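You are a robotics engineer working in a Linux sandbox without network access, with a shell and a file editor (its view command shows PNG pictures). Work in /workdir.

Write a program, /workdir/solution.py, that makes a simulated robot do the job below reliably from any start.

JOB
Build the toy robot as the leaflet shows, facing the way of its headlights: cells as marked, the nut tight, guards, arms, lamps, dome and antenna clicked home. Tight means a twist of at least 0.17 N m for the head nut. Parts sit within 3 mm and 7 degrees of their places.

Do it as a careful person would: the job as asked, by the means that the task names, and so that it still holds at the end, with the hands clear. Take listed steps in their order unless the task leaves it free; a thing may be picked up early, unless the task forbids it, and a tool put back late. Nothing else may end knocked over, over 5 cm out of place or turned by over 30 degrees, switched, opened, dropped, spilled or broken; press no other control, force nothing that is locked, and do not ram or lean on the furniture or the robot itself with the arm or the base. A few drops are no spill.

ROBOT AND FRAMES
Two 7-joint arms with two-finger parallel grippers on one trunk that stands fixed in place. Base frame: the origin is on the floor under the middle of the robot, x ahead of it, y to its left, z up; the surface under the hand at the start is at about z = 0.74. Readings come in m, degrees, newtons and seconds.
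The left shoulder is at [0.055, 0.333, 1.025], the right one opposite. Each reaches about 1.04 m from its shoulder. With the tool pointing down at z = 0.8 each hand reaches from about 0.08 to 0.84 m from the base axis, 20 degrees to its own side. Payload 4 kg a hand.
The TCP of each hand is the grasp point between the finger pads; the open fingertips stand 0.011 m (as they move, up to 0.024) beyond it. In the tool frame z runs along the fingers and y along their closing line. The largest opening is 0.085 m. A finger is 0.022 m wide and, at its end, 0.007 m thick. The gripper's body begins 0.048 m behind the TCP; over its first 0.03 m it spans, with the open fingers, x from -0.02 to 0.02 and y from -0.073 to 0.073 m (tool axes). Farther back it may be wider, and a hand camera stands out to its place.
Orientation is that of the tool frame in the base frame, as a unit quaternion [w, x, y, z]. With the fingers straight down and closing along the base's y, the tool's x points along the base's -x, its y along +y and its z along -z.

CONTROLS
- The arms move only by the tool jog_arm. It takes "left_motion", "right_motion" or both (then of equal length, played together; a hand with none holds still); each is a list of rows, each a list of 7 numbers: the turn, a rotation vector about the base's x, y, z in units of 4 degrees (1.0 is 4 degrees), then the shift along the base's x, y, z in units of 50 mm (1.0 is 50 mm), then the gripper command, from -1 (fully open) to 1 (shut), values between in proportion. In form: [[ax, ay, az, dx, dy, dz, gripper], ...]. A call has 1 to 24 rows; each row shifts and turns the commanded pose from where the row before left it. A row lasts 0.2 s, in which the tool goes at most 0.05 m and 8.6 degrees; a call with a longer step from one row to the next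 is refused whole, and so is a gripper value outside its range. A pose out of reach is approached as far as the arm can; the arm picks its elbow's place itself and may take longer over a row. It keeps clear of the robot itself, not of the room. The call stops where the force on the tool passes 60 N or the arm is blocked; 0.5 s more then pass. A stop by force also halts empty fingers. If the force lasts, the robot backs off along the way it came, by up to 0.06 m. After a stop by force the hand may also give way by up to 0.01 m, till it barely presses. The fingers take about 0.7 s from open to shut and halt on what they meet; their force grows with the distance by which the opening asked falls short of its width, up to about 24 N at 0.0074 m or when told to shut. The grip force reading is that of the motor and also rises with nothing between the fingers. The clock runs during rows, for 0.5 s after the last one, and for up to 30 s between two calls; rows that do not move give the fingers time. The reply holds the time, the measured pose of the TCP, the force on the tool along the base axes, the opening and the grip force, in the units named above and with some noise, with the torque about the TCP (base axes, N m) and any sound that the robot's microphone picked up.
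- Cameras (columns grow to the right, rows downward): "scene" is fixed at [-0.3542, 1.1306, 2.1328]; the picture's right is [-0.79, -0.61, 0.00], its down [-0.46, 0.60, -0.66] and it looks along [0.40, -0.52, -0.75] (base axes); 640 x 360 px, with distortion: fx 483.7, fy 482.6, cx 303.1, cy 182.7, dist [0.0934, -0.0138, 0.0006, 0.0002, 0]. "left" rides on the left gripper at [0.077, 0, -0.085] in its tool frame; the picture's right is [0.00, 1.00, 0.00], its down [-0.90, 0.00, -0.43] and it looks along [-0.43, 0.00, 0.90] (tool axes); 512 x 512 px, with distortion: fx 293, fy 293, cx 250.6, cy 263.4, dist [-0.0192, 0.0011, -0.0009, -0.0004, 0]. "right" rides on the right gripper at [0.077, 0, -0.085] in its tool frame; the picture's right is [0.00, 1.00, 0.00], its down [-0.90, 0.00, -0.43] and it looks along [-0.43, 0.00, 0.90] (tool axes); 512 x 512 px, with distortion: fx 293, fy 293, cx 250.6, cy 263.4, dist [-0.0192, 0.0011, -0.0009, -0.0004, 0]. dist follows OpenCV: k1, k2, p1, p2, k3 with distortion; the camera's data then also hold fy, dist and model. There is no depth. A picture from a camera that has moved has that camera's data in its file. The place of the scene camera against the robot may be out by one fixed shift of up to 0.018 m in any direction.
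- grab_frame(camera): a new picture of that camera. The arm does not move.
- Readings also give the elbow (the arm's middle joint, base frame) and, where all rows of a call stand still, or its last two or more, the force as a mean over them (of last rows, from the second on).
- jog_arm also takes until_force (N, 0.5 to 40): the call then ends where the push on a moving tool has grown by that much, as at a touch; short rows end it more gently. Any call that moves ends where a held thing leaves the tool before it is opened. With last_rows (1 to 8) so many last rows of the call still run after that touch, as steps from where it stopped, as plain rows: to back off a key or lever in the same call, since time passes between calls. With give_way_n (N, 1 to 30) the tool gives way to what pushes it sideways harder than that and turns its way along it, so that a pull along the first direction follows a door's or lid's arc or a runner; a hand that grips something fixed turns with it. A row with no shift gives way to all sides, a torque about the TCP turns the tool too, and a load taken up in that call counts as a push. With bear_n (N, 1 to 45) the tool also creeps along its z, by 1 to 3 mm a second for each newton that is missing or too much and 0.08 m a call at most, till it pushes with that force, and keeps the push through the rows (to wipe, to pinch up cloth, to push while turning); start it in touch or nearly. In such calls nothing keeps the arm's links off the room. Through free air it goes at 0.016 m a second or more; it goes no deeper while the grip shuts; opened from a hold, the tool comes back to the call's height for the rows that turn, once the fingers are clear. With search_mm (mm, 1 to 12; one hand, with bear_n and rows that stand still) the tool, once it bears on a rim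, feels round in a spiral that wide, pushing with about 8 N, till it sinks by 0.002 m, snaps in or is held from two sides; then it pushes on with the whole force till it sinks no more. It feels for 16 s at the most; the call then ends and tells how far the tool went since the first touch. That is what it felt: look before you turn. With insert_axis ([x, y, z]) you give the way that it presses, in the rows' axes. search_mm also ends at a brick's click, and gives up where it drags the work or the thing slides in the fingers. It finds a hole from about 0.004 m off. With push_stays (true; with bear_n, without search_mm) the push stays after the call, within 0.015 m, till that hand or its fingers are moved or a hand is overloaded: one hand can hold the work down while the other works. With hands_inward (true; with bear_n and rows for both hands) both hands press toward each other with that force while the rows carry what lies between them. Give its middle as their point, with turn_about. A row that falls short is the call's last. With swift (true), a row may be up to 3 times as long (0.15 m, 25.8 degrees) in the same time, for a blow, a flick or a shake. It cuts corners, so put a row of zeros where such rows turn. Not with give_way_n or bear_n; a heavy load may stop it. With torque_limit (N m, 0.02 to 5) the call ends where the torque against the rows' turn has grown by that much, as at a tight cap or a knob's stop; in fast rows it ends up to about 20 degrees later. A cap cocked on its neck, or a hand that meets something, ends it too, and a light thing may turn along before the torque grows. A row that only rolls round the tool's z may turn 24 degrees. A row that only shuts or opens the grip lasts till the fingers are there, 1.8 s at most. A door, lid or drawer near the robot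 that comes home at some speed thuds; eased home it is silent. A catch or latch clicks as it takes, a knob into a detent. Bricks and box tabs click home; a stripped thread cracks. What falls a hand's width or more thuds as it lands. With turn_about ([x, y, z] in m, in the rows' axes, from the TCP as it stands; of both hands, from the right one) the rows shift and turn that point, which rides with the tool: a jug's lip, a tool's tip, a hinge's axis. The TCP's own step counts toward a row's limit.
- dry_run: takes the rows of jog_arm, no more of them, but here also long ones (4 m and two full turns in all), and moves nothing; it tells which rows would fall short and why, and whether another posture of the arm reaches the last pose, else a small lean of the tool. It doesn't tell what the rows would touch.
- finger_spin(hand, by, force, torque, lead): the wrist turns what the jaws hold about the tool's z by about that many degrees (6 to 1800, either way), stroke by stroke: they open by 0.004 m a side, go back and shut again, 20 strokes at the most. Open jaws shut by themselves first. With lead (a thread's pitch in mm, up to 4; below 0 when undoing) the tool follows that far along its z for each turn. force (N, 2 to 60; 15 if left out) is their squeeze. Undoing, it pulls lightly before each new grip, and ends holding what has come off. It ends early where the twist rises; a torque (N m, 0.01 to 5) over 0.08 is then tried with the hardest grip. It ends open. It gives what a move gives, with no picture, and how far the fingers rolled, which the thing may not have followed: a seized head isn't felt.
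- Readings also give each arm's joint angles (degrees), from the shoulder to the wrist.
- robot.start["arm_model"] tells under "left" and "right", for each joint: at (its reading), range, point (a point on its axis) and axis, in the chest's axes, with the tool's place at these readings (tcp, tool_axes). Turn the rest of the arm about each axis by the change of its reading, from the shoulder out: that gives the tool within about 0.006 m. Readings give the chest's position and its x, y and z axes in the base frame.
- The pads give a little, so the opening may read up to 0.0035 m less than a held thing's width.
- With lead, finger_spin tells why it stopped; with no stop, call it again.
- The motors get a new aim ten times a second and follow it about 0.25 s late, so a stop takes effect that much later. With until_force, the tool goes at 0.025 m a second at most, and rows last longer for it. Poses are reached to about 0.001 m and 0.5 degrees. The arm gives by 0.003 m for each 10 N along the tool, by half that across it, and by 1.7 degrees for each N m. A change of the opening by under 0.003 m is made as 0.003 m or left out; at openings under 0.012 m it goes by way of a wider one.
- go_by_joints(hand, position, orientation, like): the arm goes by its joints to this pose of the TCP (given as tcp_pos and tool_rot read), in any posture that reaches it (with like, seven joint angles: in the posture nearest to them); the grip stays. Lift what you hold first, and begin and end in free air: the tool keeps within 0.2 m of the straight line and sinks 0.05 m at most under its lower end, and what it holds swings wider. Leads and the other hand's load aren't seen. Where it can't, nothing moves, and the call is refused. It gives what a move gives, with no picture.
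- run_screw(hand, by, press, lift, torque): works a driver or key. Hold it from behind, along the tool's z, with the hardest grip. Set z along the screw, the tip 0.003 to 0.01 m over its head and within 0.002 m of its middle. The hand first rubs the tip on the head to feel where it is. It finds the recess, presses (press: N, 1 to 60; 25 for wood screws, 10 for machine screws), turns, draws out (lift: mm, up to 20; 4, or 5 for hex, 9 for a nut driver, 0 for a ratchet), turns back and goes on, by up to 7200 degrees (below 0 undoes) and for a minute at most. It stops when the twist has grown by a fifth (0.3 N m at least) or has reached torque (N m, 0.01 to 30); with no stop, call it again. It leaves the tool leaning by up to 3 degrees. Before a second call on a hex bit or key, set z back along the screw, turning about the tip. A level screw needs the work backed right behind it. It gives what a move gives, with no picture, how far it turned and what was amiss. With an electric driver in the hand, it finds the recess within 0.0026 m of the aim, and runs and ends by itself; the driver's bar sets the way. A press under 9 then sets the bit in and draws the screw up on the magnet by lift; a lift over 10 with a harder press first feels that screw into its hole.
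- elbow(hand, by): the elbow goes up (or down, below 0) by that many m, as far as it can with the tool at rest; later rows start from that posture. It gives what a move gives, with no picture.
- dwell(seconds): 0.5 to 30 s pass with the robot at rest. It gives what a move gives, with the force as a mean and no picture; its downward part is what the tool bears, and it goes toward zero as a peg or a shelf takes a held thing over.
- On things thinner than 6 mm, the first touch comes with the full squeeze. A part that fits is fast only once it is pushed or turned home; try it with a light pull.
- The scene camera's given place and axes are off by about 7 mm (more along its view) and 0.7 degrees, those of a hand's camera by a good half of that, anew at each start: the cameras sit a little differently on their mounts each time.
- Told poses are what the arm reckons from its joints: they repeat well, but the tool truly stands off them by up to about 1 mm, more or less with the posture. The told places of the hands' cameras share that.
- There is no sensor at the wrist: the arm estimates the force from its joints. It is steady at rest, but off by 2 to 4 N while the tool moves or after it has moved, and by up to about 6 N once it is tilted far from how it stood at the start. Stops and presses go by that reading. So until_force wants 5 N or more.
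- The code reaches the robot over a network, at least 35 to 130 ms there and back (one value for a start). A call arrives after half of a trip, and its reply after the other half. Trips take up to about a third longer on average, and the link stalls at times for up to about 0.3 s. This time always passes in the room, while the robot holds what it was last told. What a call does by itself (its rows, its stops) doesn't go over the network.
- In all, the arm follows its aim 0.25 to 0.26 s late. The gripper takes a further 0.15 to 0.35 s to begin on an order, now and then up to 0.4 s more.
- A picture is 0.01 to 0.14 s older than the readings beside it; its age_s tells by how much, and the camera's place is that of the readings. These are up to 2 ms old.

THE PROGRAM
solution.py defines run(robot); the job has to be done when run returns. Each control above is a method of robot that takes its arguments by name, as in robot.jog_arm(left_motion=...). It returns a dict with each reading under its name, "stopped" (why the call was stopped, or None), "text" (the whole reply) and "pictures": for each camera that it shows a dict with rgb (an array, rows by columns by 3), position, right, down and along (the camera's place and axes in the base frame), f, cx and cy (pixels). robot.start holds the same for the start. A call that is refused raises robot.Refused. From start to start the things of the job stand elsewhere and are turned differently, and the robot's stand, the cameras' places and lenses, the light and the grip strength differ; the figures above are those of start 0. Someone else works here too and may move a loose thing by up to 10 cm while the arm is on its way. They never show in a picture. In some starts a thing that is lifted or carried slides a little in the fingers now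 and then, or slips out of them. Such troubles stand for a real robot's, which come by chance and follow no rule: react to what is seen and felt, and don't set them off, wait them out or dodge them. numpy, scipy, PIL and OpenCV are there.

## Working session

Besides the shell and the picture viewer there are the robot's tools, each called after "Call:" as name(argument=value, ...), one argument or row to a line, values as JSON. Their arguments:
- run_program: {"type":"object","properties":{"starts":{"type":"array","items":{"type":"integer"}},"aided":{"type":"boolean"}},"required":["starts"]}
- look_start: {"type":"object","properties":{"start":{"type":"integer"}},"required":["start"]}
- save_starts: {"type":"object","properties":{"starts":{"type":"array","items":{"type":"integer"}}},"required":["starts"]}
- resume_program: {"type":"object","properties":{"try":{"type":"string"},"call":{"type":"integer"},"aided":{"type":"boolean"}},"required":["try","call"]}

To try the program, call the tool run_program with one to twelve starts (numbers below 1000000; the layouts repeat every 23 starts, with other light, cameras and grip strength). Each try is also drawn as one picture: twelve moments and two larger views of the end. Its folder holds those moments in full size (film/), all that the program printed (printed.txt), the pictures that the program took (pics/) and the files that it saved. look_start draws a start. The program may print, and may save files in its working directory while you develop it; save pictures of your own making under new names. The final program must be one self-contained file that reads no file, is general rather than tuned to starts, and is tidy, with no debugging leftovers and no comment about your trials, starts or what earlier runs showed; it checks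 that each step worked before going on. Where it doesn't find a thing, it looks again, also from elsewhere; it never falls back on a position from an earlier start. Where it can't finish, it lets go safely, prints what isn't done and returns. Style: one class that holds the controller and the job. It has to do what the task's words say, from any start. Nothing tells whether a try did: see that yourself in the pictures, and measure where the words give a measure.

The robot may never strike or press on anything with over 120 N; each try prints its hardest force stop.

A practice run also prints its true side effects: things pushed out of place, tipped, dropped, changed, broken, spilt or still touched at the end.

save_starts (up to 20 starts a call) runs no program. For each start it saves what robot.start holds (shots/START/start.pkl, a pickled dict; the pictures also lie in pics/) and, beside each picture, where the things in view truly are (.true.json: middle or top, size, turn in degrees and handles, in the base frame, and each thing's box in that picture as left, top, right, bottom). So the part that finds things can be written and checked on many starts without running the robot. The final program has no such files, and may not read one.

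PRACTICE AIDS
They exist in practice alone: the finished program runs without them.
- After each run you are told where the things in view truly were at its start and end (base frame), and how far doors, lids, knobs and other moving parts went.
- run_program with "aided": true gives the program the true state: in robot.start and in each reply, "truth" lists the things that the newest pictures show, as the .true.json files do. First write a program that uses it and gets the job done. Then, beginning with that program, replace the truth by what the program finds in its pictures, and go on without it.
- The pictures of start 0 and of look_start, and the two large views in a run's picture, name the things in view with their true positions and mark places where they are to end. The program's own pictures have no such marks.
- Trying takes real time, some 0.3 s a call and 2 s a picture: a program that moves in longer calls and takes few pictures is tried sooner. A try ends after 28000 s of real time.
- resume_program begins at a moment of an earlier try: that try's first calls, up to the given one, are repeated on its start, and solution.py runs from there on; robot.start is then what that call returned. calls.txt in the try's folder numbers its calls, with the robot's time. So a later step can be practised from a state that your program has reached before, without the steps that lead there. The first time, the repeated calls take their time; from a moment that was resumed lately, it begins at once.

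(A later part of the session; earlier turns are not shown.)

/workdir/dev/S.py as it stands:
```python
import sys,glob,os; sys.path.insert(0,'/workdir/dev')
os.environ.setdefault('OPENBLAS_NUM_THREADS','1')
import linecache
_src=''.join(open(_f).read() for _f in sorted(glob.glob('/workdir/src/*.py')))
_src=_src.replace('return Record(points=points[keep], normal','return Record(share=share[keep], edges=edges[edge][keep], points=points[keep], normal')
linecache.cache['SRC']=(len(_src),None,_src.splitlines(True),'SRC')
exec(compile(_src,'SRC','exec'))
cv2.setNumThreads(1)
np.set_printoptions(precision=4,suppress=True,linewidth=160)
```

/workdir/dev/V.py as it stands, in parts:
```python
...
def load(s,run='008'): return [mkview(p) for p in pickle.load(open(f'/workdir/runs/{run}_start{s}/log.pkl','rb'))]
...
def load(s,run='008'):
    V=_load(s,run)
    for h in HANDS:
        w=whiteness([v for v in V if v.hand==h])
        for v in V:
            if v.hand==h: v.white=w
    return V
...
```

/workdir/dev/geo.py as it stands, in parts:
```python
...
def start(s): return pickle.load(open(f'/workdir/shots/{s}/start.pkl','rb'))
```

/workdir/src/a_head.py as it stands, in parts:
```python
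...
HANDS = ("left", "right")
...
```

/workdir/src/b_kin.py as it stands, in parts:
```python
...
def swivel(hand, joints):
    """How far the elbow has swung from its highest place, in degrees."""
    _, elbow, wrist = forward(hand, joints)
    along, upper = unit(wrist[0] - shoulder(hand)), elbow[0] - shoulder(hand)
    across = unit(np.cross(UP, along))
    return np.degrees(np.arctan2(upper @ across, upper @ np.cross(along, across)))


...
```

Call:
run_program(
  starts=[116,117,119,120,122,125,128,130,132,135],
  aided=true,
)

```text
start 116: the program ran to its end; ended at 1319 s after 711 calls; force stops 0; side effects: none; picture: runs/013_start116/film.png
truly, at the start (base frame, m): robot drive base middle [0.518, 0.04, 0.857], turned -90.0 degrees; round cell middle [0.366, 0.453, 0.761], turned -173.0 degrees; round cell middle [0.34, 0.282, 0.761], turned 167.0 degrees; battery cover middle [0.466, 0.37, 0.765], turned 47.0 degrees; waist ring middle [0.439, 0.461, 0.757], turned 0.0 degrees; robot torso middle [0.58, 0.204, 0.782], turned 89.0 degrees; chest panel middle [0.373, 0.2, 0.775], turned -90.0 degrees; robot backpack middle [0.564, -0.141, 0.773], turned -14.0 degrees; neck ring middle [0.464, 0.266, 0.754], turned -48.0 degrees; robot head middle [0.584, 0.462, 0.77], turned 64.0 degrees; robot claw middle [0.397, -0.043, 0.754], turned -150.0 degrees; robot claw middle [0.319, -0.253, 0.746], turned -180.0 degrees; track guard middle [0.538, -0.09, 0.754], turned -90.0 degrees; track guard middle [0.468, -0.386, 0.754], turned -175.0 degrees; head nut middle [0.349, 0.117, 0.757], turned -11.0 degrees; robot arm middle [0.633, -0.237, 0.751], turned 1.0 degrees
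truly, at the end (base frame, m): robot drive base middle [0.519, 0.039, 0.857], turned -92.0 degrees; battery cover middle [0.518, 0.04, 0.805], turned 88.0 degrees; waist ring middle [0.519, 0.04, 0.831], turned 13.0 degrees; robot torso middle [0.519, 0.04, 0.874], turned -92.0 degrees; chest panel middle [0.493, 0.041, 0.879], turned -92.0 degrees; robot backpack middle [0.557, 0.039, 0.877], turned -92.0 degrees; robot head middle [0.519, 0.039, 0.942], turned -97.0 degrees; robot claw middle [0.439, -0.009, 0.9], turned -92.0 degrees; robot claw middle [0.319, -0.253, 0.746], turned -180.0 degrees; track guard middle [0.521, 0.096, 0.795], turned 88.0 degrees; track guard middle [0.516, -0.018, 0.795], turned -92.0 degrees; head nut middle [0.519, 0.039, 0.967], turned 93.0 degrees; robot arm middle [0.491, 0.093, 0.896], turned -92.0 degrees; red ear lamp middle [0.63, 0.038, 0.747], turned -44.0 degrees; robot arm middle [0.486, -0.011, 0.896], turned -92.0 degrees; green ear lamp middle [0.345, -0.052, 0.755], turned 169.0 degrees
panel: the panel is not seen in the fingers
panel: the panel is not seen in the fingers
right claw: no hand can fit the right claw as it lies
right claw: no hand can fit the right claw as it lies
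right claw: no hand can fit the right claw as it lies
right claw: no hand can fit the right claw as it lies
right claw: no hand can fit the right claw as it lies
right claw: no hand can fit the right claw as it lies
right claw: no hand can fit the right claw as it lies
right claw: no hand can fit the right claw as it lies
right claw: no hand can fit the right claw as it lies
right claw: no hand can fit the right claw as it lies
right claw: no hand can fit the right claw as it lies
right claw: no hand can fit the right claw as it lies
LEFT ['right claw', 'green lamp', 'red lamp', 'dome', 'antenna']
t=1319 cpu=454

start 117: the program ran to its end; ended at 468 s after 165 calls; force stops 0; side effects: none; picture: runs/013_start117/film.png
truly, at the start (base frame, m): robot drive base middle [0.631, 0.188, 0.857], turned 90.0 degrees; round cell middle [0.381, 0.584, 0.753], turned -145.0 degrees; round cell middle [0.389, 0.407, 0.761], turned 148.0 degrees; battery cover middle [0.486, 0.534, 0.765], turned 3.0 degrees; waist ring middle [0.509, 0.261, 0.757], turned -166.0 degrees; robot torso middle [0.629, 0.314, 0.782], turned 14.0 degrees; chest panel middle [0.423, 0.3, 0.775], turned -90.0 degrees; robot backpack middle [0.579, -0.281, 0.773], turned -124.0 degrees; neck ring middle [0.381, 0.282, 0.752], turned 142.0 degrees; robot head middle [0.562, 0.443, 0.77], turned -23.0 degrees; robot claw middle [0.518, -0.177, 0.754], turned 70.0 degrees; robot claw middle [0.671, 0.001, 0.753], turned -104.0 degrees; track guard middle [0.42, 0.076, 0.754], turned -38.0 degrees; track guard middle [0.567, -0.01, 0.754], turned 154.0 degrees; head nut middle [0.665, 0.429, 0.757], turned -81.0 degrees; robot arm middle [0.597, -0.12, 0.759], turned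 -90.0 degrees
truly, at the end (base frame, m): robot drive base middle [0.631, 0.189, 0.857], turned 90.0 degrees; round cell middle [0.381, 0.584, 0.753], turned -145.0 degrees; round cell middle [0.389, 0.408, 0.761], turned 148.0 degrees; battery cover middle [0.486, 0.534, 0.765], turned 4.0 degrees; waist ring middle [0.509, 0.261, 0.757], turned -166.0 degrees; robot torso middle [0.629, 0.314, 0.782], turned 14.0 degrees; chest panel middle [0.423, 0.3, 0.775], turned -90.0 degrees; robot backpack middle [0.58, -0.281, 0.773], turned -123.0 degrees; neck ring middle [0.381, 0.282, 0.752], turned 143.0 degrees; robot head middle [0.562, 0.443, 0.77], turned -23.0 degrees; robot claw middle [0.518, -0.177, 0.754], turned 70.0 degrees; robot claw middle [0.671, 0.002, 0.753], turned -104.0 degrees; track guard middle [0.631, 0.132, 0.796], turned 90.0 degrees; track guard middle [0.632, 0.246, 0.795], turned 90.0 degrees; head nut middle [0.665, 0.429, 0.757], turned -81.0 degrees; robot arm middle [0.598, -0.12, 0.759], turned -90.0 degrees
left guard: the left hand found no way
left guard: the left hand found no way
right guard: the left hand found no way
right guard: the left hand found no way
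right guard: the right guard is not on the toy
right guard: the left hand found no way
right guard: the guard is not where it was
right guard: no hand can fit the right guard as it lies
right guard: no hand can fit the right guard as it lies
right guard: no hand can fit the right guard as it lies
right guard: no hand can fit the right guard as it lies
right guard: no hand can fit the right guard as it lies
right guard: no hand can fit the right guard as it lies
right guard: no hand can fit the right guard as it lies
LEFT ['right guard', 'right cell', 'left cell', 'cover', 'waist ring', 'torso', 'backpack', 'panel', 'neck ring', 'head', 'nut', 'left arm', 'right arm', 'left claw', 'right claw', 'green lamp', 'red lamp', 'dome', 'antenna']
t=468 cpu=576

start 119: the program ran to its end; ended at 1599 s after 937 calls; force stops 0; side effects: none; picture: runs/013_start119/film.png
truly, at the start (base frame, m): robot drive base middle [0.492, 0.079, 0.857], turned 141.0 degrees; round cell middle [0.302, 0.614, 0.753], turned 44.0 degrees; round cell middle [0.326, 0.365, 0.761], turned -90.0 degrees; battery cover middle [0.435, 0.418, 0.765], turned 76.0 degrees; waist ring middle [0.403, 0.33, 0.757], turned -90.0 degrees; robot torso middle [0.534, 0.297, 0.782], turned 161.0 degrees; chest panel middle [0.323, 0.25, 0.775], turned -90.0 degrees; robot backpack middle [0.316, -0.292, 0.773], turned -27.0 degrees; neck ring middle [0.299, 0.008, 0.754], turned 112.0 degrees; robot head middle [0.513, 0.44, 0.77], turned -90.0 degrees; robot claw middle [0.352, -0.024, 0.754], turned -4.0 degrees; robot claw middle [0.352, -0.084, 0.754], turned -76.0 degrees; track guard middle [0.337, -0.215, 0.754], turned -79.0 degrees; track guard middle [0.485,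 -0.352, 0.753], turned 57.0 degrees; head nut middle [0.328, 0.13, 0.757], turned 22.0 degrees; robot arm middle [0.578, -0.122, 0.757], turned -22.0 degrees
truly, at the end (base frame, m): robot drive base middle [0.493, 0.08, 0.857], turned 140.0 degrees; battery cover middle [0.493, 0.08, 0.805], turned -40.0 degrees; waist ring middle [0.493, 0.081, 0.831], turned -87.0 degrees; robot torso middle [0.493, 0.08, 0.874], turned 140.0 degrees; chest panel middle [0.509, 0.1, 0.879], turned 140.0 degrees; robot backpack middle [0.469, 0.051, 0.877], turned 140.0 degrees; robot head middle [0.493, 0.08, 0.942], turned 140.0 degrees; robot claw middle [0.584, 0.106, 0.9], turned 139.0 degrees; robot claw middle [0.504, 0.174, 0.9], turned 140.0 degrees; track guard middle [0.449, 0.117, 0.795], turned -40.0 degrees; track guard middle [0.537, 0.043, 0.795], turned 140.0 degrees; robot arm middle [0.553, 0.07, 0.896], turned 140.0 degrees; red ear lamp middle [0.521, 0.057, 0.954], turned -45.0 degrees; robot arm middle [0.473, 0.137, 0.896], turned 140.0 degrees; green ear lamp middle [0.465, 0.104, 0.954], turned 131.0 degrees; head dome middle [0.493, 0.08, 0.975], turned 46.0 degrees
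dome: the dome slipped out of the fingers
LEFT []
t=1599 cpu=142

start 120: the program ran to its end; ended at 2105 s after 1135 calls; force stops 0; side effects: none; picture: runs/013_start120/film.png
truly, at the start (base frame, m): robot drive base middle [0.418, 0.04, 0.857], turned -90.0 degrees; round cell middle [0.526, 0.36, 0.759], turned -179.0 degrees; round cell middle [0.45, 0.332, 0.761], turned -155.0 degrees; battery cover middle [0.359, 0.469, 0.765], turned -149.0 degrees; waist ring middle [0.242, 0.46, 0.757], turned -136.0 degrees; robot torso middle [0.424, 0.238, 0.782], turned 24.0 degrees; chest panel middle [0.273, 0.2, 0.775], turned -90.0 degrees; robot backpack middle [0.343, -0.239, 0.773], turned 160.0 degrees; neck ring middle [0.538, -0.015, 0.746], turned 35.0 degrees; robot head middle [0.463, 0.487, 0.767], turned -95.0 degrees; robot claw middle [0.233, -0.161, 0.752], turned 11.0 degrees; robot claw middle [0.24, -0.242, 0.754], turned 108.0 degrees; track guard middle [0.331, -0.083, 0.754], turned 122.0 degrees; track guard middle [0.377, -0.35, 0.754], turned -172.0 degrees; head nut middle [0.222, 0.311, 0.749], turned -82.0 degrees; robot arm middle [0.531, -0.154, 0.755], turned -3.0 degrees
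truly, at the end (base frame, m): robot drive base middle [0.419, 0.041, 0.857], turned -91.0 degrees; battery cover middle [0.418, 0.041, 0.805], turned -91.0 degrees; waist ring middle [0.419, 0.041, 0.831], turned -139.0 degrees; robot torso middle [0.419, 0.041, 0.874], turned -91.0 degrees; chest panel middle [0.393, 0.042, 0.879], turned -91.0 degrees; neck ring middle [0.419, 0.041, 0.914], turned 32.0 degrees; robot head middle [0.419, 0.04, 0.942], turned -91.0 degrees; robot claw middle [0.233, -0.161, 0.752], turned 12.0 degrees; robot claw middle [0.34, -0.009, 0.9], turned -91.0 degrees; track guard middle [0.417, -0.016, 0.795], turned -92.0 degrees; track guard middle [0.42, 0.098, 0.795], turned -91.0 degrees; head nut middle [0.419, 0.041, 0.967], turned -13.0 degrees; robot arm middle [0.39, 0.093, 0.896], turned -91.0 degrees; red ear lamp middle [0.29, -0.256, 0.755], turned 27.0 degrees; robot arm middle [0.387, -0.011, 0.896], turned -91.0 degrees; green ear lamp middle [0.269, 0.255, 0.755], turned 74.0 degrees
panel: the panel slipped out of the fingers
panel: the panel is not where it was
panel: the panel is not where it was
panel: the panel is not where it was
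panel: the panel is not where it was
panel: the panel is not where it was
panel: the panel is not where it was
panel: the panel is not where it was
panel: the panel is not seen in the fingers
panel: the fingers missed the panel
panel: the panel is not where it was
nut: the nut slipped out of the fingers
right claw: no hand can fit the right claw as it lies
right claw: no hand can fit the right claw as it lies
right claw: no hand can fit the right claw as it lies
right claw: no hand can fit the right claw as it lies
right claw: no hand can fit the right claw as it lies
right claw: no hand can fit the right claw as it lies
right claw: no hand can fit the right claw as it lies
right claw: no hand can fit the right claw as it lies
right claw: no hand can fit the right claw as it lies
right claw: no hand can fit the right claw as it lies
right claw: no hand can fit the right claw as it lies
right claw: no hand can fit the right claw as it lies
LEFT ['right claw', 'green lamp', 'red lamp', 'dome', 'antenna']
t=2105 cpu=483

start 122: the program ran to its end; ended at 1795 s after 963 calls; force stops 0; side effects: none; picture: runs/013_start122/film.png
truly, at the start (base frame, m): robot drive base middle [0.581, 0.024, 0.857], turned 76.0 degrees; round cell middle [0.487, 0.561, 0.753], turned 158.0 degrees; round cell middle [0.475, 0.211, 0.761], turned 75.0 degrees; battery cover middle [0.513, 0.39, 0.765], turned -90.0 degrees; waist ring middle [0.586, 0.342, 0.757], turned 3.0 degrees; robot torso middle [0.637, 0.237, 0.782], turned -153.0 degrees; chest panel middle [0.423, 0.2, 0.775], turned -90.0 degrees; robot backpack middle [0.656, -0.429, 0.758], turned 64.0 degrees; neck ring middle [0.446, 0.126, 0.754], turned -126.0 degrees; robot head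 middle [0.613, 0.454, 0.77], turned 127.0 degrees; robot claw middle [0.413, -0.058, 0.754], turned 155.0 degrees; robot claw middle [0.482, -0.278, 0.754], turned 68.0 degrees; track guard middle [0.686, -0.012, 0.746], turned 0.0 degrees; track guard middle [0.396, -0.349, 0.754], turned 179.0 degrees; head nut middle [0.44, 0.067, 0.757], turned -104.0 degrees; robot arm middle [0.407, -0.13, 0.759], turned -95.0 degrees
truly, at the end (base frame, m): robot drive base middle [0.581, 0.024, 0.857], turned 75.0 degrees; battery cover middle [0.581, 0.024, 0.805], turned -105.0 degrees; robot torso middle [0.581, 0.023, 0.874], turned 75.0 degrees; robot backpack middle [0.544, 0.033, 0.877], turned 75.0 degrees; robot head middle [0.581, 0.024, 0.942], turned 70.0 degrees; robot claw middle [0.67, 0.053, 0.9], turned 75.0 degrees; robot claw middle [0.643, -0.047, 0.9], turned 75.0 degrees; track guard middle [0.567, -0.032, 0.795], turned -104.0 degrees; track guard middle [0.595, 0.079, 0.795], turned 75.0 degrees; robot arm middle [0.624, 0.066, 0.896], turned 75.0 degrees; red ear lamp middle [0.569, -0.011, 0.954], turned -79.0 degrees; robot arm middle [0.597, -0.035, 0.896], turned 75.0 degrees; green ear lamp middle [0.593, 0.058, 0.954], turned 97.0 degrees; head dome middle [0.581, 0.024, 0.975], turned -20.0 degrees; robot antenna middle [0.539, 0.035, 0.936], turned 105.0 degrees; red plug middle [0.596, 0.761, 0.746], turned 1.0 degrees
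right guard: the fingers missed the guard
right guard: the guard lies otherwise than planned
backpack: the backpack slipped out of the fingers
LEFT []
t=1794 cpu=188

start 125: the program ran to its end; ended at 1845 s after 1078 calls; force stops 0; side effects: none; picture: runs/013_start125/film.png
truly, at the start (base frame, m): robot drive base middle [0.463, 0.03, 0.857], turned -72.0 degrees; round cell middle [0.344, 0.532, 0.753], turned -21.0 degrees; round cell middle [0.596, 0.201, 0.753], turned -98.0 degrees; battery cover middle [0.342, 0.25, 0.765], turned 119.0 degrees; waist ring middle [0.433, 0.228, 0.757], turned -10.0 degrees; robot torso middle [0.487, 0.356, 0.782], turned -26.0 degrees; chest panel middle [0.273, 0.2, 0.775], turned -90.0 degrees; robot backpack middle [0.359, -0.388, 0.773], turned 47.0 degrees; neck ring middle [0.229, 0.472, 0.751], turned -92.0 degrees; robot head middle [0.444, 0.491, 0.767], turned -78.0 degrees; robot claw middle [0.247, -0.151, 0.754], turned -118.0 degrees; robot claw middle [0.336, -0.238, 0.754], turned -46.0 degrees; track guard middle [0.421, -0.149, 0.754], turned -170.0 degrees; track guard middle [0.261, 0.021, 0.754], turned -116.0 degrees; head nut middle [0.218, 0.131, 0.752], turned 88.0 degrees; robot arm middle [0.52, -0.17, 0.758], turned 103.0 degrees
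truly, at the end (base frame, m): robot drive base middle [0.464, 0.03, 0.857], turned -72.0 degrees; battery cover middle [0.463, 0.03, 0.805], turned 108.0 degrees; robot torso middle [0.464, 0.03, 0.874], turned -72.0 degrees; chest panel middle [0.44, 0.022, 0.879], turned -72.0 degrees; robot backpack middle [0.5, 0.041, 0.877], turned -72.0 degrees; neck ring middle [0.464, 0.03, 0.914], turned -29.0 degrees; robot head middle [0.463, 0.03, 0.942], turned -72.0 degrees; robot claw middle [0.406, -0.044, 0.9], turned -72.0 degrees; robot claw middle [0.374, 0.056, 0.9], turned -73.0 degrees; track guard middle [0.446, 0.084, 0.795], turned 108.0 degrees; track guard middle [0.481, -0.024, 0.795], turned 108.0 degrees; head nut middle [0.464, 0.03, 0.967], turned 79.0 degrees; robot arm middle [0.419, 0.07, 0.896], turned -73.0 degrees; red ear lamp middle [0.452, 0.065, 0.954], turned 83.0 degrees; robot arm middle [0.451, -0.029, 0.896], turned -72.0 degrees; head dome middle [0.463, 0.03, 0.975], turned -74.0 degrees
panel: the panel is not where it was
right claw: the claw slipped out of the fingers
antenna: the left hand found no way
antenna: the antenna did not go in
LEFT []
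t=1845 cpu=147

start 128: the program ran to its end; ended at 384 s after 222 calls; force stops 0; side effects: none; picture: runs/013_start128/film.png
truly, at the start (base frame, m): robot drive base middle [0.518, 0.14, 0.857], turned -90.0 degrees; round cell middle [0.466, 0.432, 0.761], turned 59.0 degrees; round cell middle [0.374, 0.385, 0.761], turned -4.0 degrees; battery cover middle [0.473, 0.576, 0.764], turned 93.0 degrees; waist ring middle [0.46, 0.303, 0.757], turned 42.0 degrees; robot torso middle [0.582, 0.318, 0.782], turned -156.0 degrees; chest panel middle [0.373, 0.3, 0.775], turned -90.0 degrees; robot backpack middle [0.643, -0.083, 0.768], turned 15.0 degrees; neck ring middle [0.321, 0.225, 0.75], turned -56.0 degrees; robot head middle [0.591, 0.537, 0.77], turned 142.0 degrees; robot claw middle [0.427, -0.309, 0.75], turned 129.0 degrees; robot claw middle [0.35, -0.097, 0.754], turned -176.0 degrees; track guard middle [0.569, 0.015, 0.754], turned 109.0 degrees; track guard middle [0.538, -0.05, 0.754], turned -90.0 degrees; head nut middle [0.356, 0.434, 0.757], turned -52.0 degrees; robot arm middle [0.591, -0.249, 0.759], turned -59.0 degrees
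truly, at the end (base frame, m): robot drive base middle [0.518, 0.14, 0.857], turned -90.0 degrees; round cell middle [0.518, 0.117, 0.789], turned 1.0 degrees; round cell middle [0.518, 0.163, 0.789], turned -180.0 degrees; battery cover middle [0.473, 0.576, 0.764], turned 93.0 degrees; waist ring middle [0.46, 0.303, 0.757], turned 42.0 degrees; robot torso middle [0.582, 0.318, 0.782], turned -156.0 degrees; chest panel middle [0.373, 0.3, 0.775], turned -90.0 degrees; robot backpack middle [0.643, -0.083, 0.768], turned 15.0 degrees; neck ring middle [0.321, 0.225, 0.75], turned -56.0 degrees; robot head middle [0.591, 0.537, 0.77], turned 142.0 degrees; robot claw middle [0.427, -0.309, 0.75], turned 129.0 degrees; robot claw middle [0.35, -0.097, 0.754], turned -176.0 degrees; track guard middle [0.518, 0.197, 0.795], turned -90.0 degrees; track guard middle [0.518, 0.083, 0.795], turned -90.0 degrees; head nut middle [0.356, 0.434, 0.757], turned -52.0 degrees; robot arm middle [0.591, -0.249, 0.759], turned -59.0 degrees
left guard: the left hand found no way
right guard: the left hand found no way
right cell: the left hand found no way
right cell: the left hand found no way
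left cell: the left hand found no way
left cell: the left hand found no way
left cell: the left hand found no way
cover: the left hand found no way
cover: the left hand found no way
cover: the left hand found no way
cover: the left hand found no way
cover: the left hand found no way
cover: the left hand found no way
cover: the left hand found no way
cover: the left hand found no way
cover: the left hand found no way
cover: the left hand found no way
cover: the left hand found no way
cover: the left hand found no way
LEFT ['cover', 'waist ring', 'torso', 'backpack', 'panel', 'neck ring', 'head', 'nut', 'left arm', 'right arm', 'left claw', 'right claw', 'green lamp', 'red lamp', 'dome', 'antenna']
t=384 cpu=143

start 130: the program ran to its end; ended at 2148 s after 1198 calls; force stops 0; side effects: none; picture: runs/013_start130/film.png
truly, at the start (base frame, m): robot drive base middle [0.486, 0.023, 0.857], turned -86.0 degrees; round cell middle [0.452, 0.466, 0.761], turned -15.0 degrees; round cell middle [0.363, 0.288, 0.761], turned 129.0 degrees; battery cover middle [0.463, 0.39, 0.765], turned -90.0 degrees; waist ring middle [0.568, 0.266, 0.757], turned 1.0 degrees; robot torso middle [0.583, 0.174, 0.782], turned 156.0 degrees; chest panel middle [0.373, 0.2, 0.775], turned -90.0 degrees; robot backpack middle [0.352, -0.357, 0.773], turned -25.0 degrees; neck ring middle [0.438, 0.196, 0.754], turned -154.0 degrees; robot head middle [0.604, 0.374, 0.77], turned 138.0 degrees; robot claw middle [0.482, -0.214, 0.754], turned -61.0 degrees; robot claw middle [0.373, -0.19, 0.754], turned -164.0 degrees; track guard middle [0.538, -0.09, 0.754], turned -90.0 degrees; track guard middle [0.634, -0.072, 0.75], turned 177.0 degrees; head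 nut middle [0.327, -0.058, 0.751], turned -159.0 degrees; robot arm middle [0.582, -0.201, 0.759], turned 85.0 degrees
truly, at the end (base frame, m): robot drive base middle [0.486, 0.023, 0.857], turned -86.0 degrees; battery cover middle [0.486, 0.023, 0.805], turned -87.0 degrees; waist ring middle [0.486, 0.023, 0.831], turned 94.0 degrees; robot torso middle [0.486, 0.023, 0.874], turned -87.0 degrees; chest panel middle [0.461, 0.021, 0.879], turned -87.0 degrees; robot backpack middle [0.524, 0.025, 0.877], turned -87.0 degrees; neck ring middle [0.486, 0.023, 0.914], turned 45.0 degrees; robot head middle [0.486, 0.023, 0.942], turned -87.0 degrees; robot claw middle [0.411, -0.033, 0.9], turned -87.0 degrees; robot claw middle [0.405, 0.07, 0.9], turned -86.0 degrees; track guard middle [0.49, -0.034, 0.795], turned 94.0 degrees; track guard middle [0.482, 0.08, 0.795], turned 93.0 degrees; robot arm middle [0.453, 0.073, 0.896], turned -87.0 degrees; red ear lamp middle [0.484, 0.059, 0.954], turned -81.0 degrees; robot arm middle [0.458, -0.031, 0.896], turned -87.0 degrees; head dome middle [0.486, 0.023, 0.975], turned 102.0 degrees
panel: the panel is not seen in the fingers
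left claw: the fingers missed the claw
left claw: the claw is not where it was
green lamp: the green lamp has shifted too far in the fingers
dome: the dome slipped out of the fingers
dome: the dome lies otherwise than planned
dome: the dome lies otherwise than planned
dome: the dome lies otherwise than planned
dome: the dome slipped out of the fingers
LEFT []
t=2148 cpu=200

start 132: the program ran to its end; ended at 1065 s after 613 calls; force stops 0; side effects: none; picture: runs/013_start132/film.png
truly, at the start (base frame, m): robot drive base middle [0.566, 0.045, 0.857], turned -131.0 degrees; round cell middle [0.468, 0.485, 0.758], turned -91.0 degrees; round cell middle [0.357, 0.458, 0.761], turned 171.0 degrees; battery cover middle [0.463, 0.39, 0.765], turned -90.0 degrees; waist ring middle [0.427, 0.279, 0.757], turned 81.0 degrees; robot torso middle [0.553, 0.23, 0.782], turned -90.0 degrees; chest panel middle [0.373, 0.2, 0.775], turned -90.0 degrees; robot backpack middle [0.506, -0.094, 0.773], turned -13.0 degrees; neck ring middle [0.426, 0.159, 0.754], turned -33.0 degrees; robot head middle [0.563, 0.36, 0.77], turned 123.0 degrees; robot claw middle [0.342, -0.282, 0.754], turned 115.0 degrees; robot claw middle [0.372, -0.396, 0.752], turned -131.0 degrees; track guard middle [0.625, -0.187, 0.752], turned 179.0 degrees; track guard middle [0.616, -0.374, 0.754], turned 12.0 degrees; head nut middle [0.347, 0.142, 0.757], turned -66.0 degrees; robot arm middle [0.374, -0.178, 0.759], turned -170.0 degrees
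truly, at the end (base frame, m): robot drive base middle [0.566, 0.045, 0.857], turned -130.0 degrees; battery cover middle [0.566, 0.045, 0.805], turned 50.0 degrees; robot torso middle [0.566, 0.046, 0.874], turned -130.0 degrees; chest panel middle [0.373, 0.2, 0.775], turned -90.0 degrees; robot backpack middle [0.595, 0.021, 0.877], turned -130.0 degrees; neck ring middle [0.426, 0.159, 0.754], turned -33.0 degrees; robot head middle [0.563, 0.36, 0.77], turned 123.0 degrees; robot claw middle [0.342, -0.282, 0.754], turned 115.0 degrees; robot claw middle [0.372, -0.397, 0.752], turned -131.0 degrees; track guard middle [0.603, 0.089, 0.795], turned 49.0 degrees; track guard middle [0.529, 0.002, 0.795], turned 50.0 degrees; head nut middle [0.347, 0.142, 0.757], turned -65.0 degrees; robot arm middle [0.374, -0.178, 0.759], turned -170.0 degrees; red ear lamp middle [0.482, 0.272, 0.755], turned -36.0 degrees; robot arm middle [0.478, -0.407, 0.751], turned -92.0 degrees; green ear lamp middle [0.408, 0.039, 0.755], turned 35.0 degrees
right guard: the fingers missed the guard
right guard: the fingers missed the guard
right guard: the guard lies otherwise than planned
right cell: the cell slipped out of the fingers
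backpack: the backpack slipped out of the fingers
backpack: the left hand found no way
backpack: the fingers missed the backpack
backpack: the fingers missed the backpack
backpack: the fingers missed the backpack
backpack: the fingers missed the backpack
panel: the right hand found no way
panel: the left hand found no way
panel: the right hand found no way
panel: the left hand found no way
panel: the right hand found no way
panel: the left hand found no way
panel: the right hand found no way
panel: the left hand found no way
panel: the right hand found no way
panel: the left hand found no way
panel: the right hand found no way
panel: the left hand found no way
LEFT ['panel', 'neck ring', 'head', 'nut', 'left arm', 'right arm', 'left claw', 'right claw', 'green lamp', 'red lamp', 'dome', 'antenna']
t=1065 cpu=135

start 135: the program ran to its end; ended at 483 s after 199 calls; force stops 0; side effects: none; picture: runs/013_start135/film.png
truly, at the start (base frame, m): robot drive base middle [0.673, 0.061, 0.857], turned -66.0 degrees; round cell middle [0.653, 0.369, 0.761], turned 135.0 degrees; round cell middle [0.514, 0.142, 0.761], turned 177.0 degrees; battery cover middle [0.547, 0.444, 0.765], turned -116.0 degrees; waist ring middle [0.545, 0.298, 0.757], turned -60.0 degrees; robot torso middle [0.653, 0.23, 0.782], turned -90.0 degrees; chest panel middle [0.473, 0.2, 0.775], turned -90.0 degrees; robot backpack middle [0.694, -0.376, 0.773], turned -93.0 degrees; neck ring middle [0.432, 0.394, 0.752], turned -153.0 degrees; robot head middle [0.663, 0.448, 0.77], turned 13.0 degrees; robot claw middle [0.487, 0.087, 0.754], turned -168.0 degrees; robot claw middle [0.683, -0.13, 0.754], turned -80.0 degrees; track guard middle [0.677, -0.058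, 0.754], turned -91.0 degrees; track guard middle [0.592, -0.177, 0.754], turned 151.0 degrees; head nut middle [0.42, 0.149, 0.749], turned -19.0 degrees; robot arm middle [0.447, -0.075, 0.758], turned -105.0 degrees
truly, at the end (base frame, m): robot drive base middle [0.674, 0.061, 0.857], turned -66.0 degrees; round cell middle [0.653, 0.369, 0.761], turned 136.0 degrees; round cell middle [0.519, -0.009, 0.761], turned 60.0 degrees; battery cover middle [0.547, 0.444, 0.765], turned -116.0 degrees; waist ring middle [0.545, 0.298, 0.757], turned -60.0 degrees; robot torso middle [0.653, 0.23, 0.782], turned -90.0 degrees; chest panel middle [0.473, 0.2, 0.775], turned -90.0 degrees; robot backpack middle [0.695, -0.375, 0.773], turned -93.0 degrees; neck ring middle [0.432, 0.394, 0.752], turned -152.0 degrees; robot head middle [0.663, 0.448, 0.77], turned 13.0 degrees; robot claw middle [0.487, 0.087, 0.754], turned -168.0 degrees; robot claw middle [0.684, -0.13, 0.754], turned -80.0 degrees; track guard middle [0.65, 0.113, 0.795], turned 114.0 degrees; track guard middle [0.697, 0.01, 0.795], turned 115.0 degrees; head nut middle [0.42, 0.149, 0.749], turned -19.0 degrees; robot arm middle [0.447, -0.075, 0.758], turned -105.0 degrees
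left guard: the left hand found no way
right guard: the left hand found no way
right cell: the left hand found no way
right cell: the left hand found no way
right cell: the left hand found no way
right cell: the left hand found no way
right cell: the right hand found no way
right cell: the left hand found no way
right cell: the left hand found no way
right cell: the left hand found no way
right cell: the left hand found no way
right cell: the left hand found no way
right cell: the left hand found no way
right cell: the right hand found no way
LEFT ['right cell', 'left cell', 'cover', 'waist ring', 'torso', 'backpack', 'panel', 'neck ring', 'head', 'nut', 'left arm', 'right arm', 'left claw', 'right claw', 'green lamp', 'red lamp', 'dome', 'antenna']
t=483 cpu=172
```

```bash
cd /workdir/dev; sort -k2 -n mem.txt | tail -2; pkill -f "sleep 60"; grep -h "TRAVEL FAILED" ../runs/013_start128/log.txt | cut -c1-230 | head -8;  grep -h "TRAVEL FAILED" ../runs/013_start135/log.txt | cut -c1-230 | head -5; grep -h "TRAVEL FAILED" ../runs/013_start132/log.txt | cut -c1-230 | head -5; grep -h "TRAVEL FAILED" ../runs/013_start117/log.txt | cut -c1-230 | head -5; grep -h "mb=" ../runs/013*/log.txt | sed 's/.*mb=//' | sort -n | tail -1
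```

```text
12:09:15 2275 41
12:10:15 2301 41
    TRAVEL FAILED left [0.45 0.27 1.06] [-0.1 -250.4 0.0 | -0.1 0.4 -10.1] [126.2 -18.9 145.2  84.6  10.9  79.4  98.4] [[ 8.57 12.01  0.   90.32  0.   77.67 81.43]]
    TRAVEL FAILED left [0.51 0.12 1.04] [56.5 -403.1 -22.2 | 0.0 0.4 -40.1] [126.2 -18.9 145.2  84.6  10.9  79.4  98.4] [[25.32 26.13  0.   74.03  0.   79.84 94.68]]
    TRAVEL FAILED left [0.5  0.12 1.04] [51.3 -399.1 -22.2 | 0.1 0.4 -55.1] [126.2 -18.9 145.2  84.6  10.9  79.4  98.4] [[ 25.16  25.23   0.    75.46   0.    79.31 109.84]]
    TRAVEL FAILED left [0.51 0.11 1.04] [62.6 -405.6 -22.2 | -0.0 0.4 -25.1] [126.2 -18.9 145.2  84.6  10.9  79.4  98.4] [[25.29 27.05  0.   72.54  0.   80.4  79.71]]
    TRAVEL FAILED left [0.5  0.13 1.04] [47.2 -393.8 -22.2 | 0.1 0.4 -70.1] [126.2 -18.9 145.2  84.6  10.9  79.4  98.4] [[ 24.8   24.42   0.    76.73   0.    78.85 125.2 ]]
    TRAVEL FAILED left [ 0.52 -0.05  0.83] [116.1 -618.3 -258.0 | -12.0 -1.8 149.7] [118.2 -15.3 148.6  82.9   8.   83.9   0.5] [[ 42.2   45.14   0.    80.74   6.9   47.09 133.32]]
    TRAVEL FAILED left [0.55 0.01 0.83] [147.8 -561.2 -258.9 | -13.3 -4.2 168.4] [118.  -15.4 148.4  82.9   8.1  83.9   0.4] [[ 36.94  44.83   0.    81.73   9.45  47.61 118.09]]
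    TRAVEL FAILED left [0.46 0.43 0.84] [63.3 -138.3 -253.3 | 1.0 0.1 -60.4] [117.9 -15.4 148.1  82.9   8.2  83.9   0.3] [[-13.79  30.25   0.   110.26   1.2   38.77  43.21]]
    TRAVEL FAILED left [0.45 0.52 1.06] [-21.9 248.3 -20.5 | 0.0 -0.0 100.0] [152.7 -17.3 135.6  84.8  12.1  82.8 162.7] [[-26.13  17.25   0.    83.26   0.    79.48 106.13]]
    TRAVEL FAILED left [0.4  0.57 1.09] [-71.6 298.0 9.9 | -0.0 -0.0 -150.1] [171.3 -14.4 162.3  84.2   4.4  82.  170.8] [[-35.38  14.26   0.    81.83   0.    83.91   5.38]]
    TRAVEL FAILED left [0.4  0.57 1.09] [-71.6 298.0 9.9 | -0.0 -0.0 -150.1] [171.3 -14.4 162.3  84.2   4.4  82.  170.8] [[-35.38  14.26   0.    81.83   0.    83.91   5.38]]
    TRAVEL FAILED left [0.45 0.27 1.06] [-21.7 -1.7 -20.4 | -0.1 0.1 90.0] [172.2 -14.4 163.4  84.2   4.1  82.  171.1] [[ 8.57 12.01  0.   90.32  0.   77.67 81.43]]
    TRAVEL FAILED left [0.62 0.01 1.03] [150.2 -263.8 -52.0 | 4.7 -11.3 44.8] [172.2 -14.4 163.4  84.2   4.1  82.  171.1] [[ 35.34  49.82   0.    33.87  11.86  94.18 100.75]]
    TRAVEL FAILED left [ 0.34 -0.05  0.9 ] [-47.2 -12.9 70.3 | 23.8 23.9 88.5] [ -11.6   56.6  -44.6  124.8   72.1  -17.9 -174.6] [[ 68.1   25.78   0.   108.34  34.44  41.85  86.7 ]]
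    TRAVEL FAILED left [ 0.44 -0.05  0.9 ] [53.6 -12.9 70.4 | 23.8 -23.7 -86.9] [ -11.6   56.6  -44.7  124.8   72.   -17.8 -174.6] [[ 36.89  52.15   0.    56.04 -14.13  91.37 -34.78]]
    TRAVEL FAILED left [ 0.34 -0.04  0.9 ] [-45.4 0.1 70.4 | 25.9 19.9 74.0] [ -11.6   56.6  -44.7  124.8   72.   -17.8 -174.6] [[ 64.59  21.73   0.   115.51  35.97  31.82 101.32]]
    TRAVEL FAILED left [ 0.44 -0.06  0.9 ] [51.9 -26.0 70.4 | 21.2 -27.7 -101.4] [ -11.6   56.6  -44.7  124.8   72.   -17.8 -174.6] [[ 40.4   56.12   0.    47.57 -10.15  98.09 -24.89]]
    TRAVEL FAILED left [0.39 0.   0.9 ] [3.2 37.5 70.4 | 30.4 0.0 0.8] [ -11.6   56.6  -44.7  124.8   72.   -17.8 -174.6] [[ 31.65  23.41   0.   112.58 -35.73  36.36 -93.93]]
    TRAVEL FAILED left [0.45 0.27 1.06] [-0.3 -249.7 0.0 | 0.3 0.3 -10.0] [131.1 -18.3 152.4  84.2   8.2  79.3 101. ] [[ 8.57 12.01  0.   90.32  0.   77.67 81.43]]
    TRAVEL FAILED left [0.62 0.17 1.04] [167.6 -352.9 -20.6 | 0.4 0.2 -40.0] [131.1 -18.3 152.4  84.2   8.2  79.3 101. ] [[ 16.19  39.39   0.    50.84   0.    89.76 103.81]]
    TRAVEL FAILED left [0.61 0.17 1.04] [162.4 -348.9 -20.6 | 0.4 0.2 -55.0] [131.1 -18.3 152.4  84.2   8.2  79.3 101. ] [[ 15.95  38.33   0.    52.81   0.    88.87 119.05]]
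    TRAVEL FAILED left [0.62 0.16 1.04] [173.8 -355.4 -20.6 | 0.4 0.3 -25.0] [131.1 -18.3 152.4  84.2   8.2  79.3 101. ] [[16.26 40.57  0.   48.66  0.   90.77 88.74]]
    TRAVEL FAILED left [0.61 0.18 1.04] [158.4 -343.6 -20.6 | 0.5 0.1 -70.0] [131.1 -18.3 152.4  84.2   8.2  79.3 101. ] [[ 15.55  37.43   0.    54.44   0.    88.13 134.45]]
325
```

Call:
save_starts(
  starts=[116,117,119,120,122,125,128,130,132,135,112,105],
)

```text
shots/116: start.pkl, pics/000_scene.true.json, pics/000_right.true.json, pics/000_left.true.json
shots/117: start.pkl, pics/000_scene.true.json, pics/000_right.true.json, pics/000_left.true.json
shots/119: start.pkl, pics/000_scene.true.json, pics/000_right.true.json, pics/000_left.true.json
shots/120: start.pkl, pics/000_scene.true.json, pics/000_right.true.json, pics/000_left.true.json
shots/122: start.pkl, pics/000_scene.true.json, pics/000_right.true.json, pics/000_left.true.json
shots/125: start.pkl, pics/000_scene.true.json, pics/000_right.true.json, pics/000_left.true.json
shots/128: start.pkl, pics/000_scene.true.json, pics/000_right.true.json, pics/000_left.true.json
shots/130: start.pkl, pics/000_scene.true.json, pics/000_right.true.json, pics/000_left.true.json
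shots/132: start.pkl, pics/000_scene.true.json, pics/000_right.true.json, pics/000_left.true.json
shots/135: start.pkl, pics/000_scene.true.json, pics/000_right.true.json, pics/000_left.true.json
shots/112: start.pkl, pics/000_scene.true.json, pics/000_right.true.json, pics/000_left.true.json
shots/105: start.pkl, pics/000_scene.true.json, pics/000_right.true.json, pics/000_left.true.json
```

```bash
cd /workdir/dev; cat > t9.py <<'E'
from S import *
import pickle,glob
for f in sorted(glob.glob('/workdir/shots/*/start.pkl'),key=lambda f:int(f.split('/')[-2])):
    d=pickle.load(open(f,'rb')); print(f.split('/')[-2],*[(np.round(d[h+'_joint angles']).astype(int).tolist(),round(swivel(h,np.array(d[h+'_joint angles'])))) for h in HANDS])
E
./py t9.py; head -12 ../runs/013_start128/calls.txt
```

```text
0 ([-58, 35, -97, 90, 35, 94, 143], 54) ([41, 17, -3, 82, 1, 81, 136], -4)
1 ([-19, 13, -29, 86, 6, 83, 170], 11) ([10, 23, -31, 82, 12, 78, 139], -17)
2 ([28, 23, 52, 87, -18, 79, -154], -20) ([45, 19, 0, 74, 0, 87, 135], -3)
3 ([-9, 21, -29, 86, 10, 76, 159], 15) ([8, 22, -32, 82, 12, 79, 139], -17)
4 ([2, 11, -23, 85, 4, 84, 154], 9) ([-3, 17, -39, 78, 11, 88, 145], -18)
5 ([-6, 22, -29, 83, 11, 77, 156], 16) ([-12, 17, -46, 88, 13, 80, 144], -19)
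6 ([-7, 14, 32, 98, -8, 70, -138], -7) ([50, 22, 4, 68, -1, 91, 134], -2)
7 ([-1, 18, -37, 85, 11, 80, 144], 16) ([-8, 18, -45, 87, 13, 80, 143], -19)
8 ([-32, 30, -70, 80, 28, 89, 144], 39) ([-9, 18, -45, 86, 13, 81, 144], -19)
9 ([0, 32, 44, 77, -22, 79, -136], -23) ([49, 24, 1, 79, 0, 76, 132], -3)
10 ([-3, 20, -22, 83, 7, 79, 161], 12) ([-18, 28, -53, 78, 22, 84, 146], -30)
11 ([-5, 30, 38, 78, -18, 78, -137], -18) ([44, 18, -1, 78, 0, 83, 135], -4)
12 ([7, 18, -29, 77, 9, 86, 144], 15) ([40, 30, 66, 88, -27, 80, -152], 32)
13 ([-48, 38, -89, 93, 38, 87, 137], 53) ([9, 22, -30, 80, 11, 81, 140], -17)
14 ([-47, 38, -90, 91, 38, 88, 136], 54) ([0, 20, -39, 81, 12, 83, 141], -19)
15 ([-35, 27, -84, 89, 27, 88, 132], 40) ([-14, 29, -49, 80, 22, 81, 145], -29)
16 ([-8, 6, 23, 87, -2, 87, -149], -1) ([52, 23, 5, 72, -2, 85, 133], -1)
17 ([-16, 25, -46, 81, 18, 81, 150], 25) ([15, 21, -23, 73, 8, 88, 143], -14)
18 ([-8, 19, -46, 79, 13, 88, 142], 21) ([-21, 18, -60, 82, 16, 88, 142], -25)
19 ([3, 17, -30, 84, 9, 81, 146], 14) ([-9, 32, -48, 79, 24, 79, 142], -30)
20 ([-40, 31, -72, 94, 30, 78, 143], 39) ([9, 23, -32, 82, 12, 78, 138], -18)
21 ([-4, 17, -39, 85, 11, 82, 145], 17) ([2, 21, -38, 81, 13, 83, 141], -19)
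22 ([-11, 30, -48, 79, 22, 80, 144], 29) ([-35, 24, -58, 92, 20, 76, 154], -27)
105 ([32, 24, 63, 80, -21, 88, -151], -27) ([45, 18, 1, 73, 0, 89, 135], -3)
112 ([-50, 43, -85, 83, 43, 92, 148], 58) ([8, 34, -31, 68, 17, 82, 143], -23)
116 ([-40, 24, -69, 84, 23, 87, 152], 33) ([-9, 18, -45, 87, 13, 79, 143], -19)
117 ([110, -35, 74, 94, 34, 96, 145], 56) ([34, 16, -11, 83, 3, 81, 135], -7)
119 ([-12, 24, -38, 83, 15, 78, 153], 20) ([-10, 18, -47, 86, 14, 81, 143], -20)
120 ([0, 13, -29, 82, 6, 87, 151], 12) ([-34, 33, -75, 85, 32, 86, 140], -44)
122 ([-8, 31, -45, 78, 22, 79, 143], 28) ([-22, 13, -52, 90, 10, 82, 150], -17)
125 ([-6, 26, -35, 80, 15, 79, 151], 20) ([-9, 18, -44, 88, 12, 79, 144], -19)
128 ([112, -30, 81, 91, 30, 93, 150], 47) ([35, 17, -10, 88, 3, 75, 135], -6)
130 ([0, 11, -26, 86, 5, 85, 155], 9) ([-25, 18, -62, 86, 16, 85, 142], -25)
132 ([-6, 18, -24, 81, 7, 82, 163], 12) ([-4, 19, -42, 84, 13, 82, 142], -19)
135 ([138, -44, 81, 85, 44, 100, 129], 66) ([22, 22, -17, 73, 6, 86, 142], -11)
1 1.8 s elbow
2 3.9 s jog_arm
3 5.5 s jog_arm
4 7.1 s elbow
5 10.5 s jog_arm
6 11.7 s elbow
7 14.7 s jog_arm
8 15.6 s elbow
9 16.3 s jog_arm
10 17.4 s dwell
11 17.5 s grab_frame
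12 21.0 s jog_arm
```

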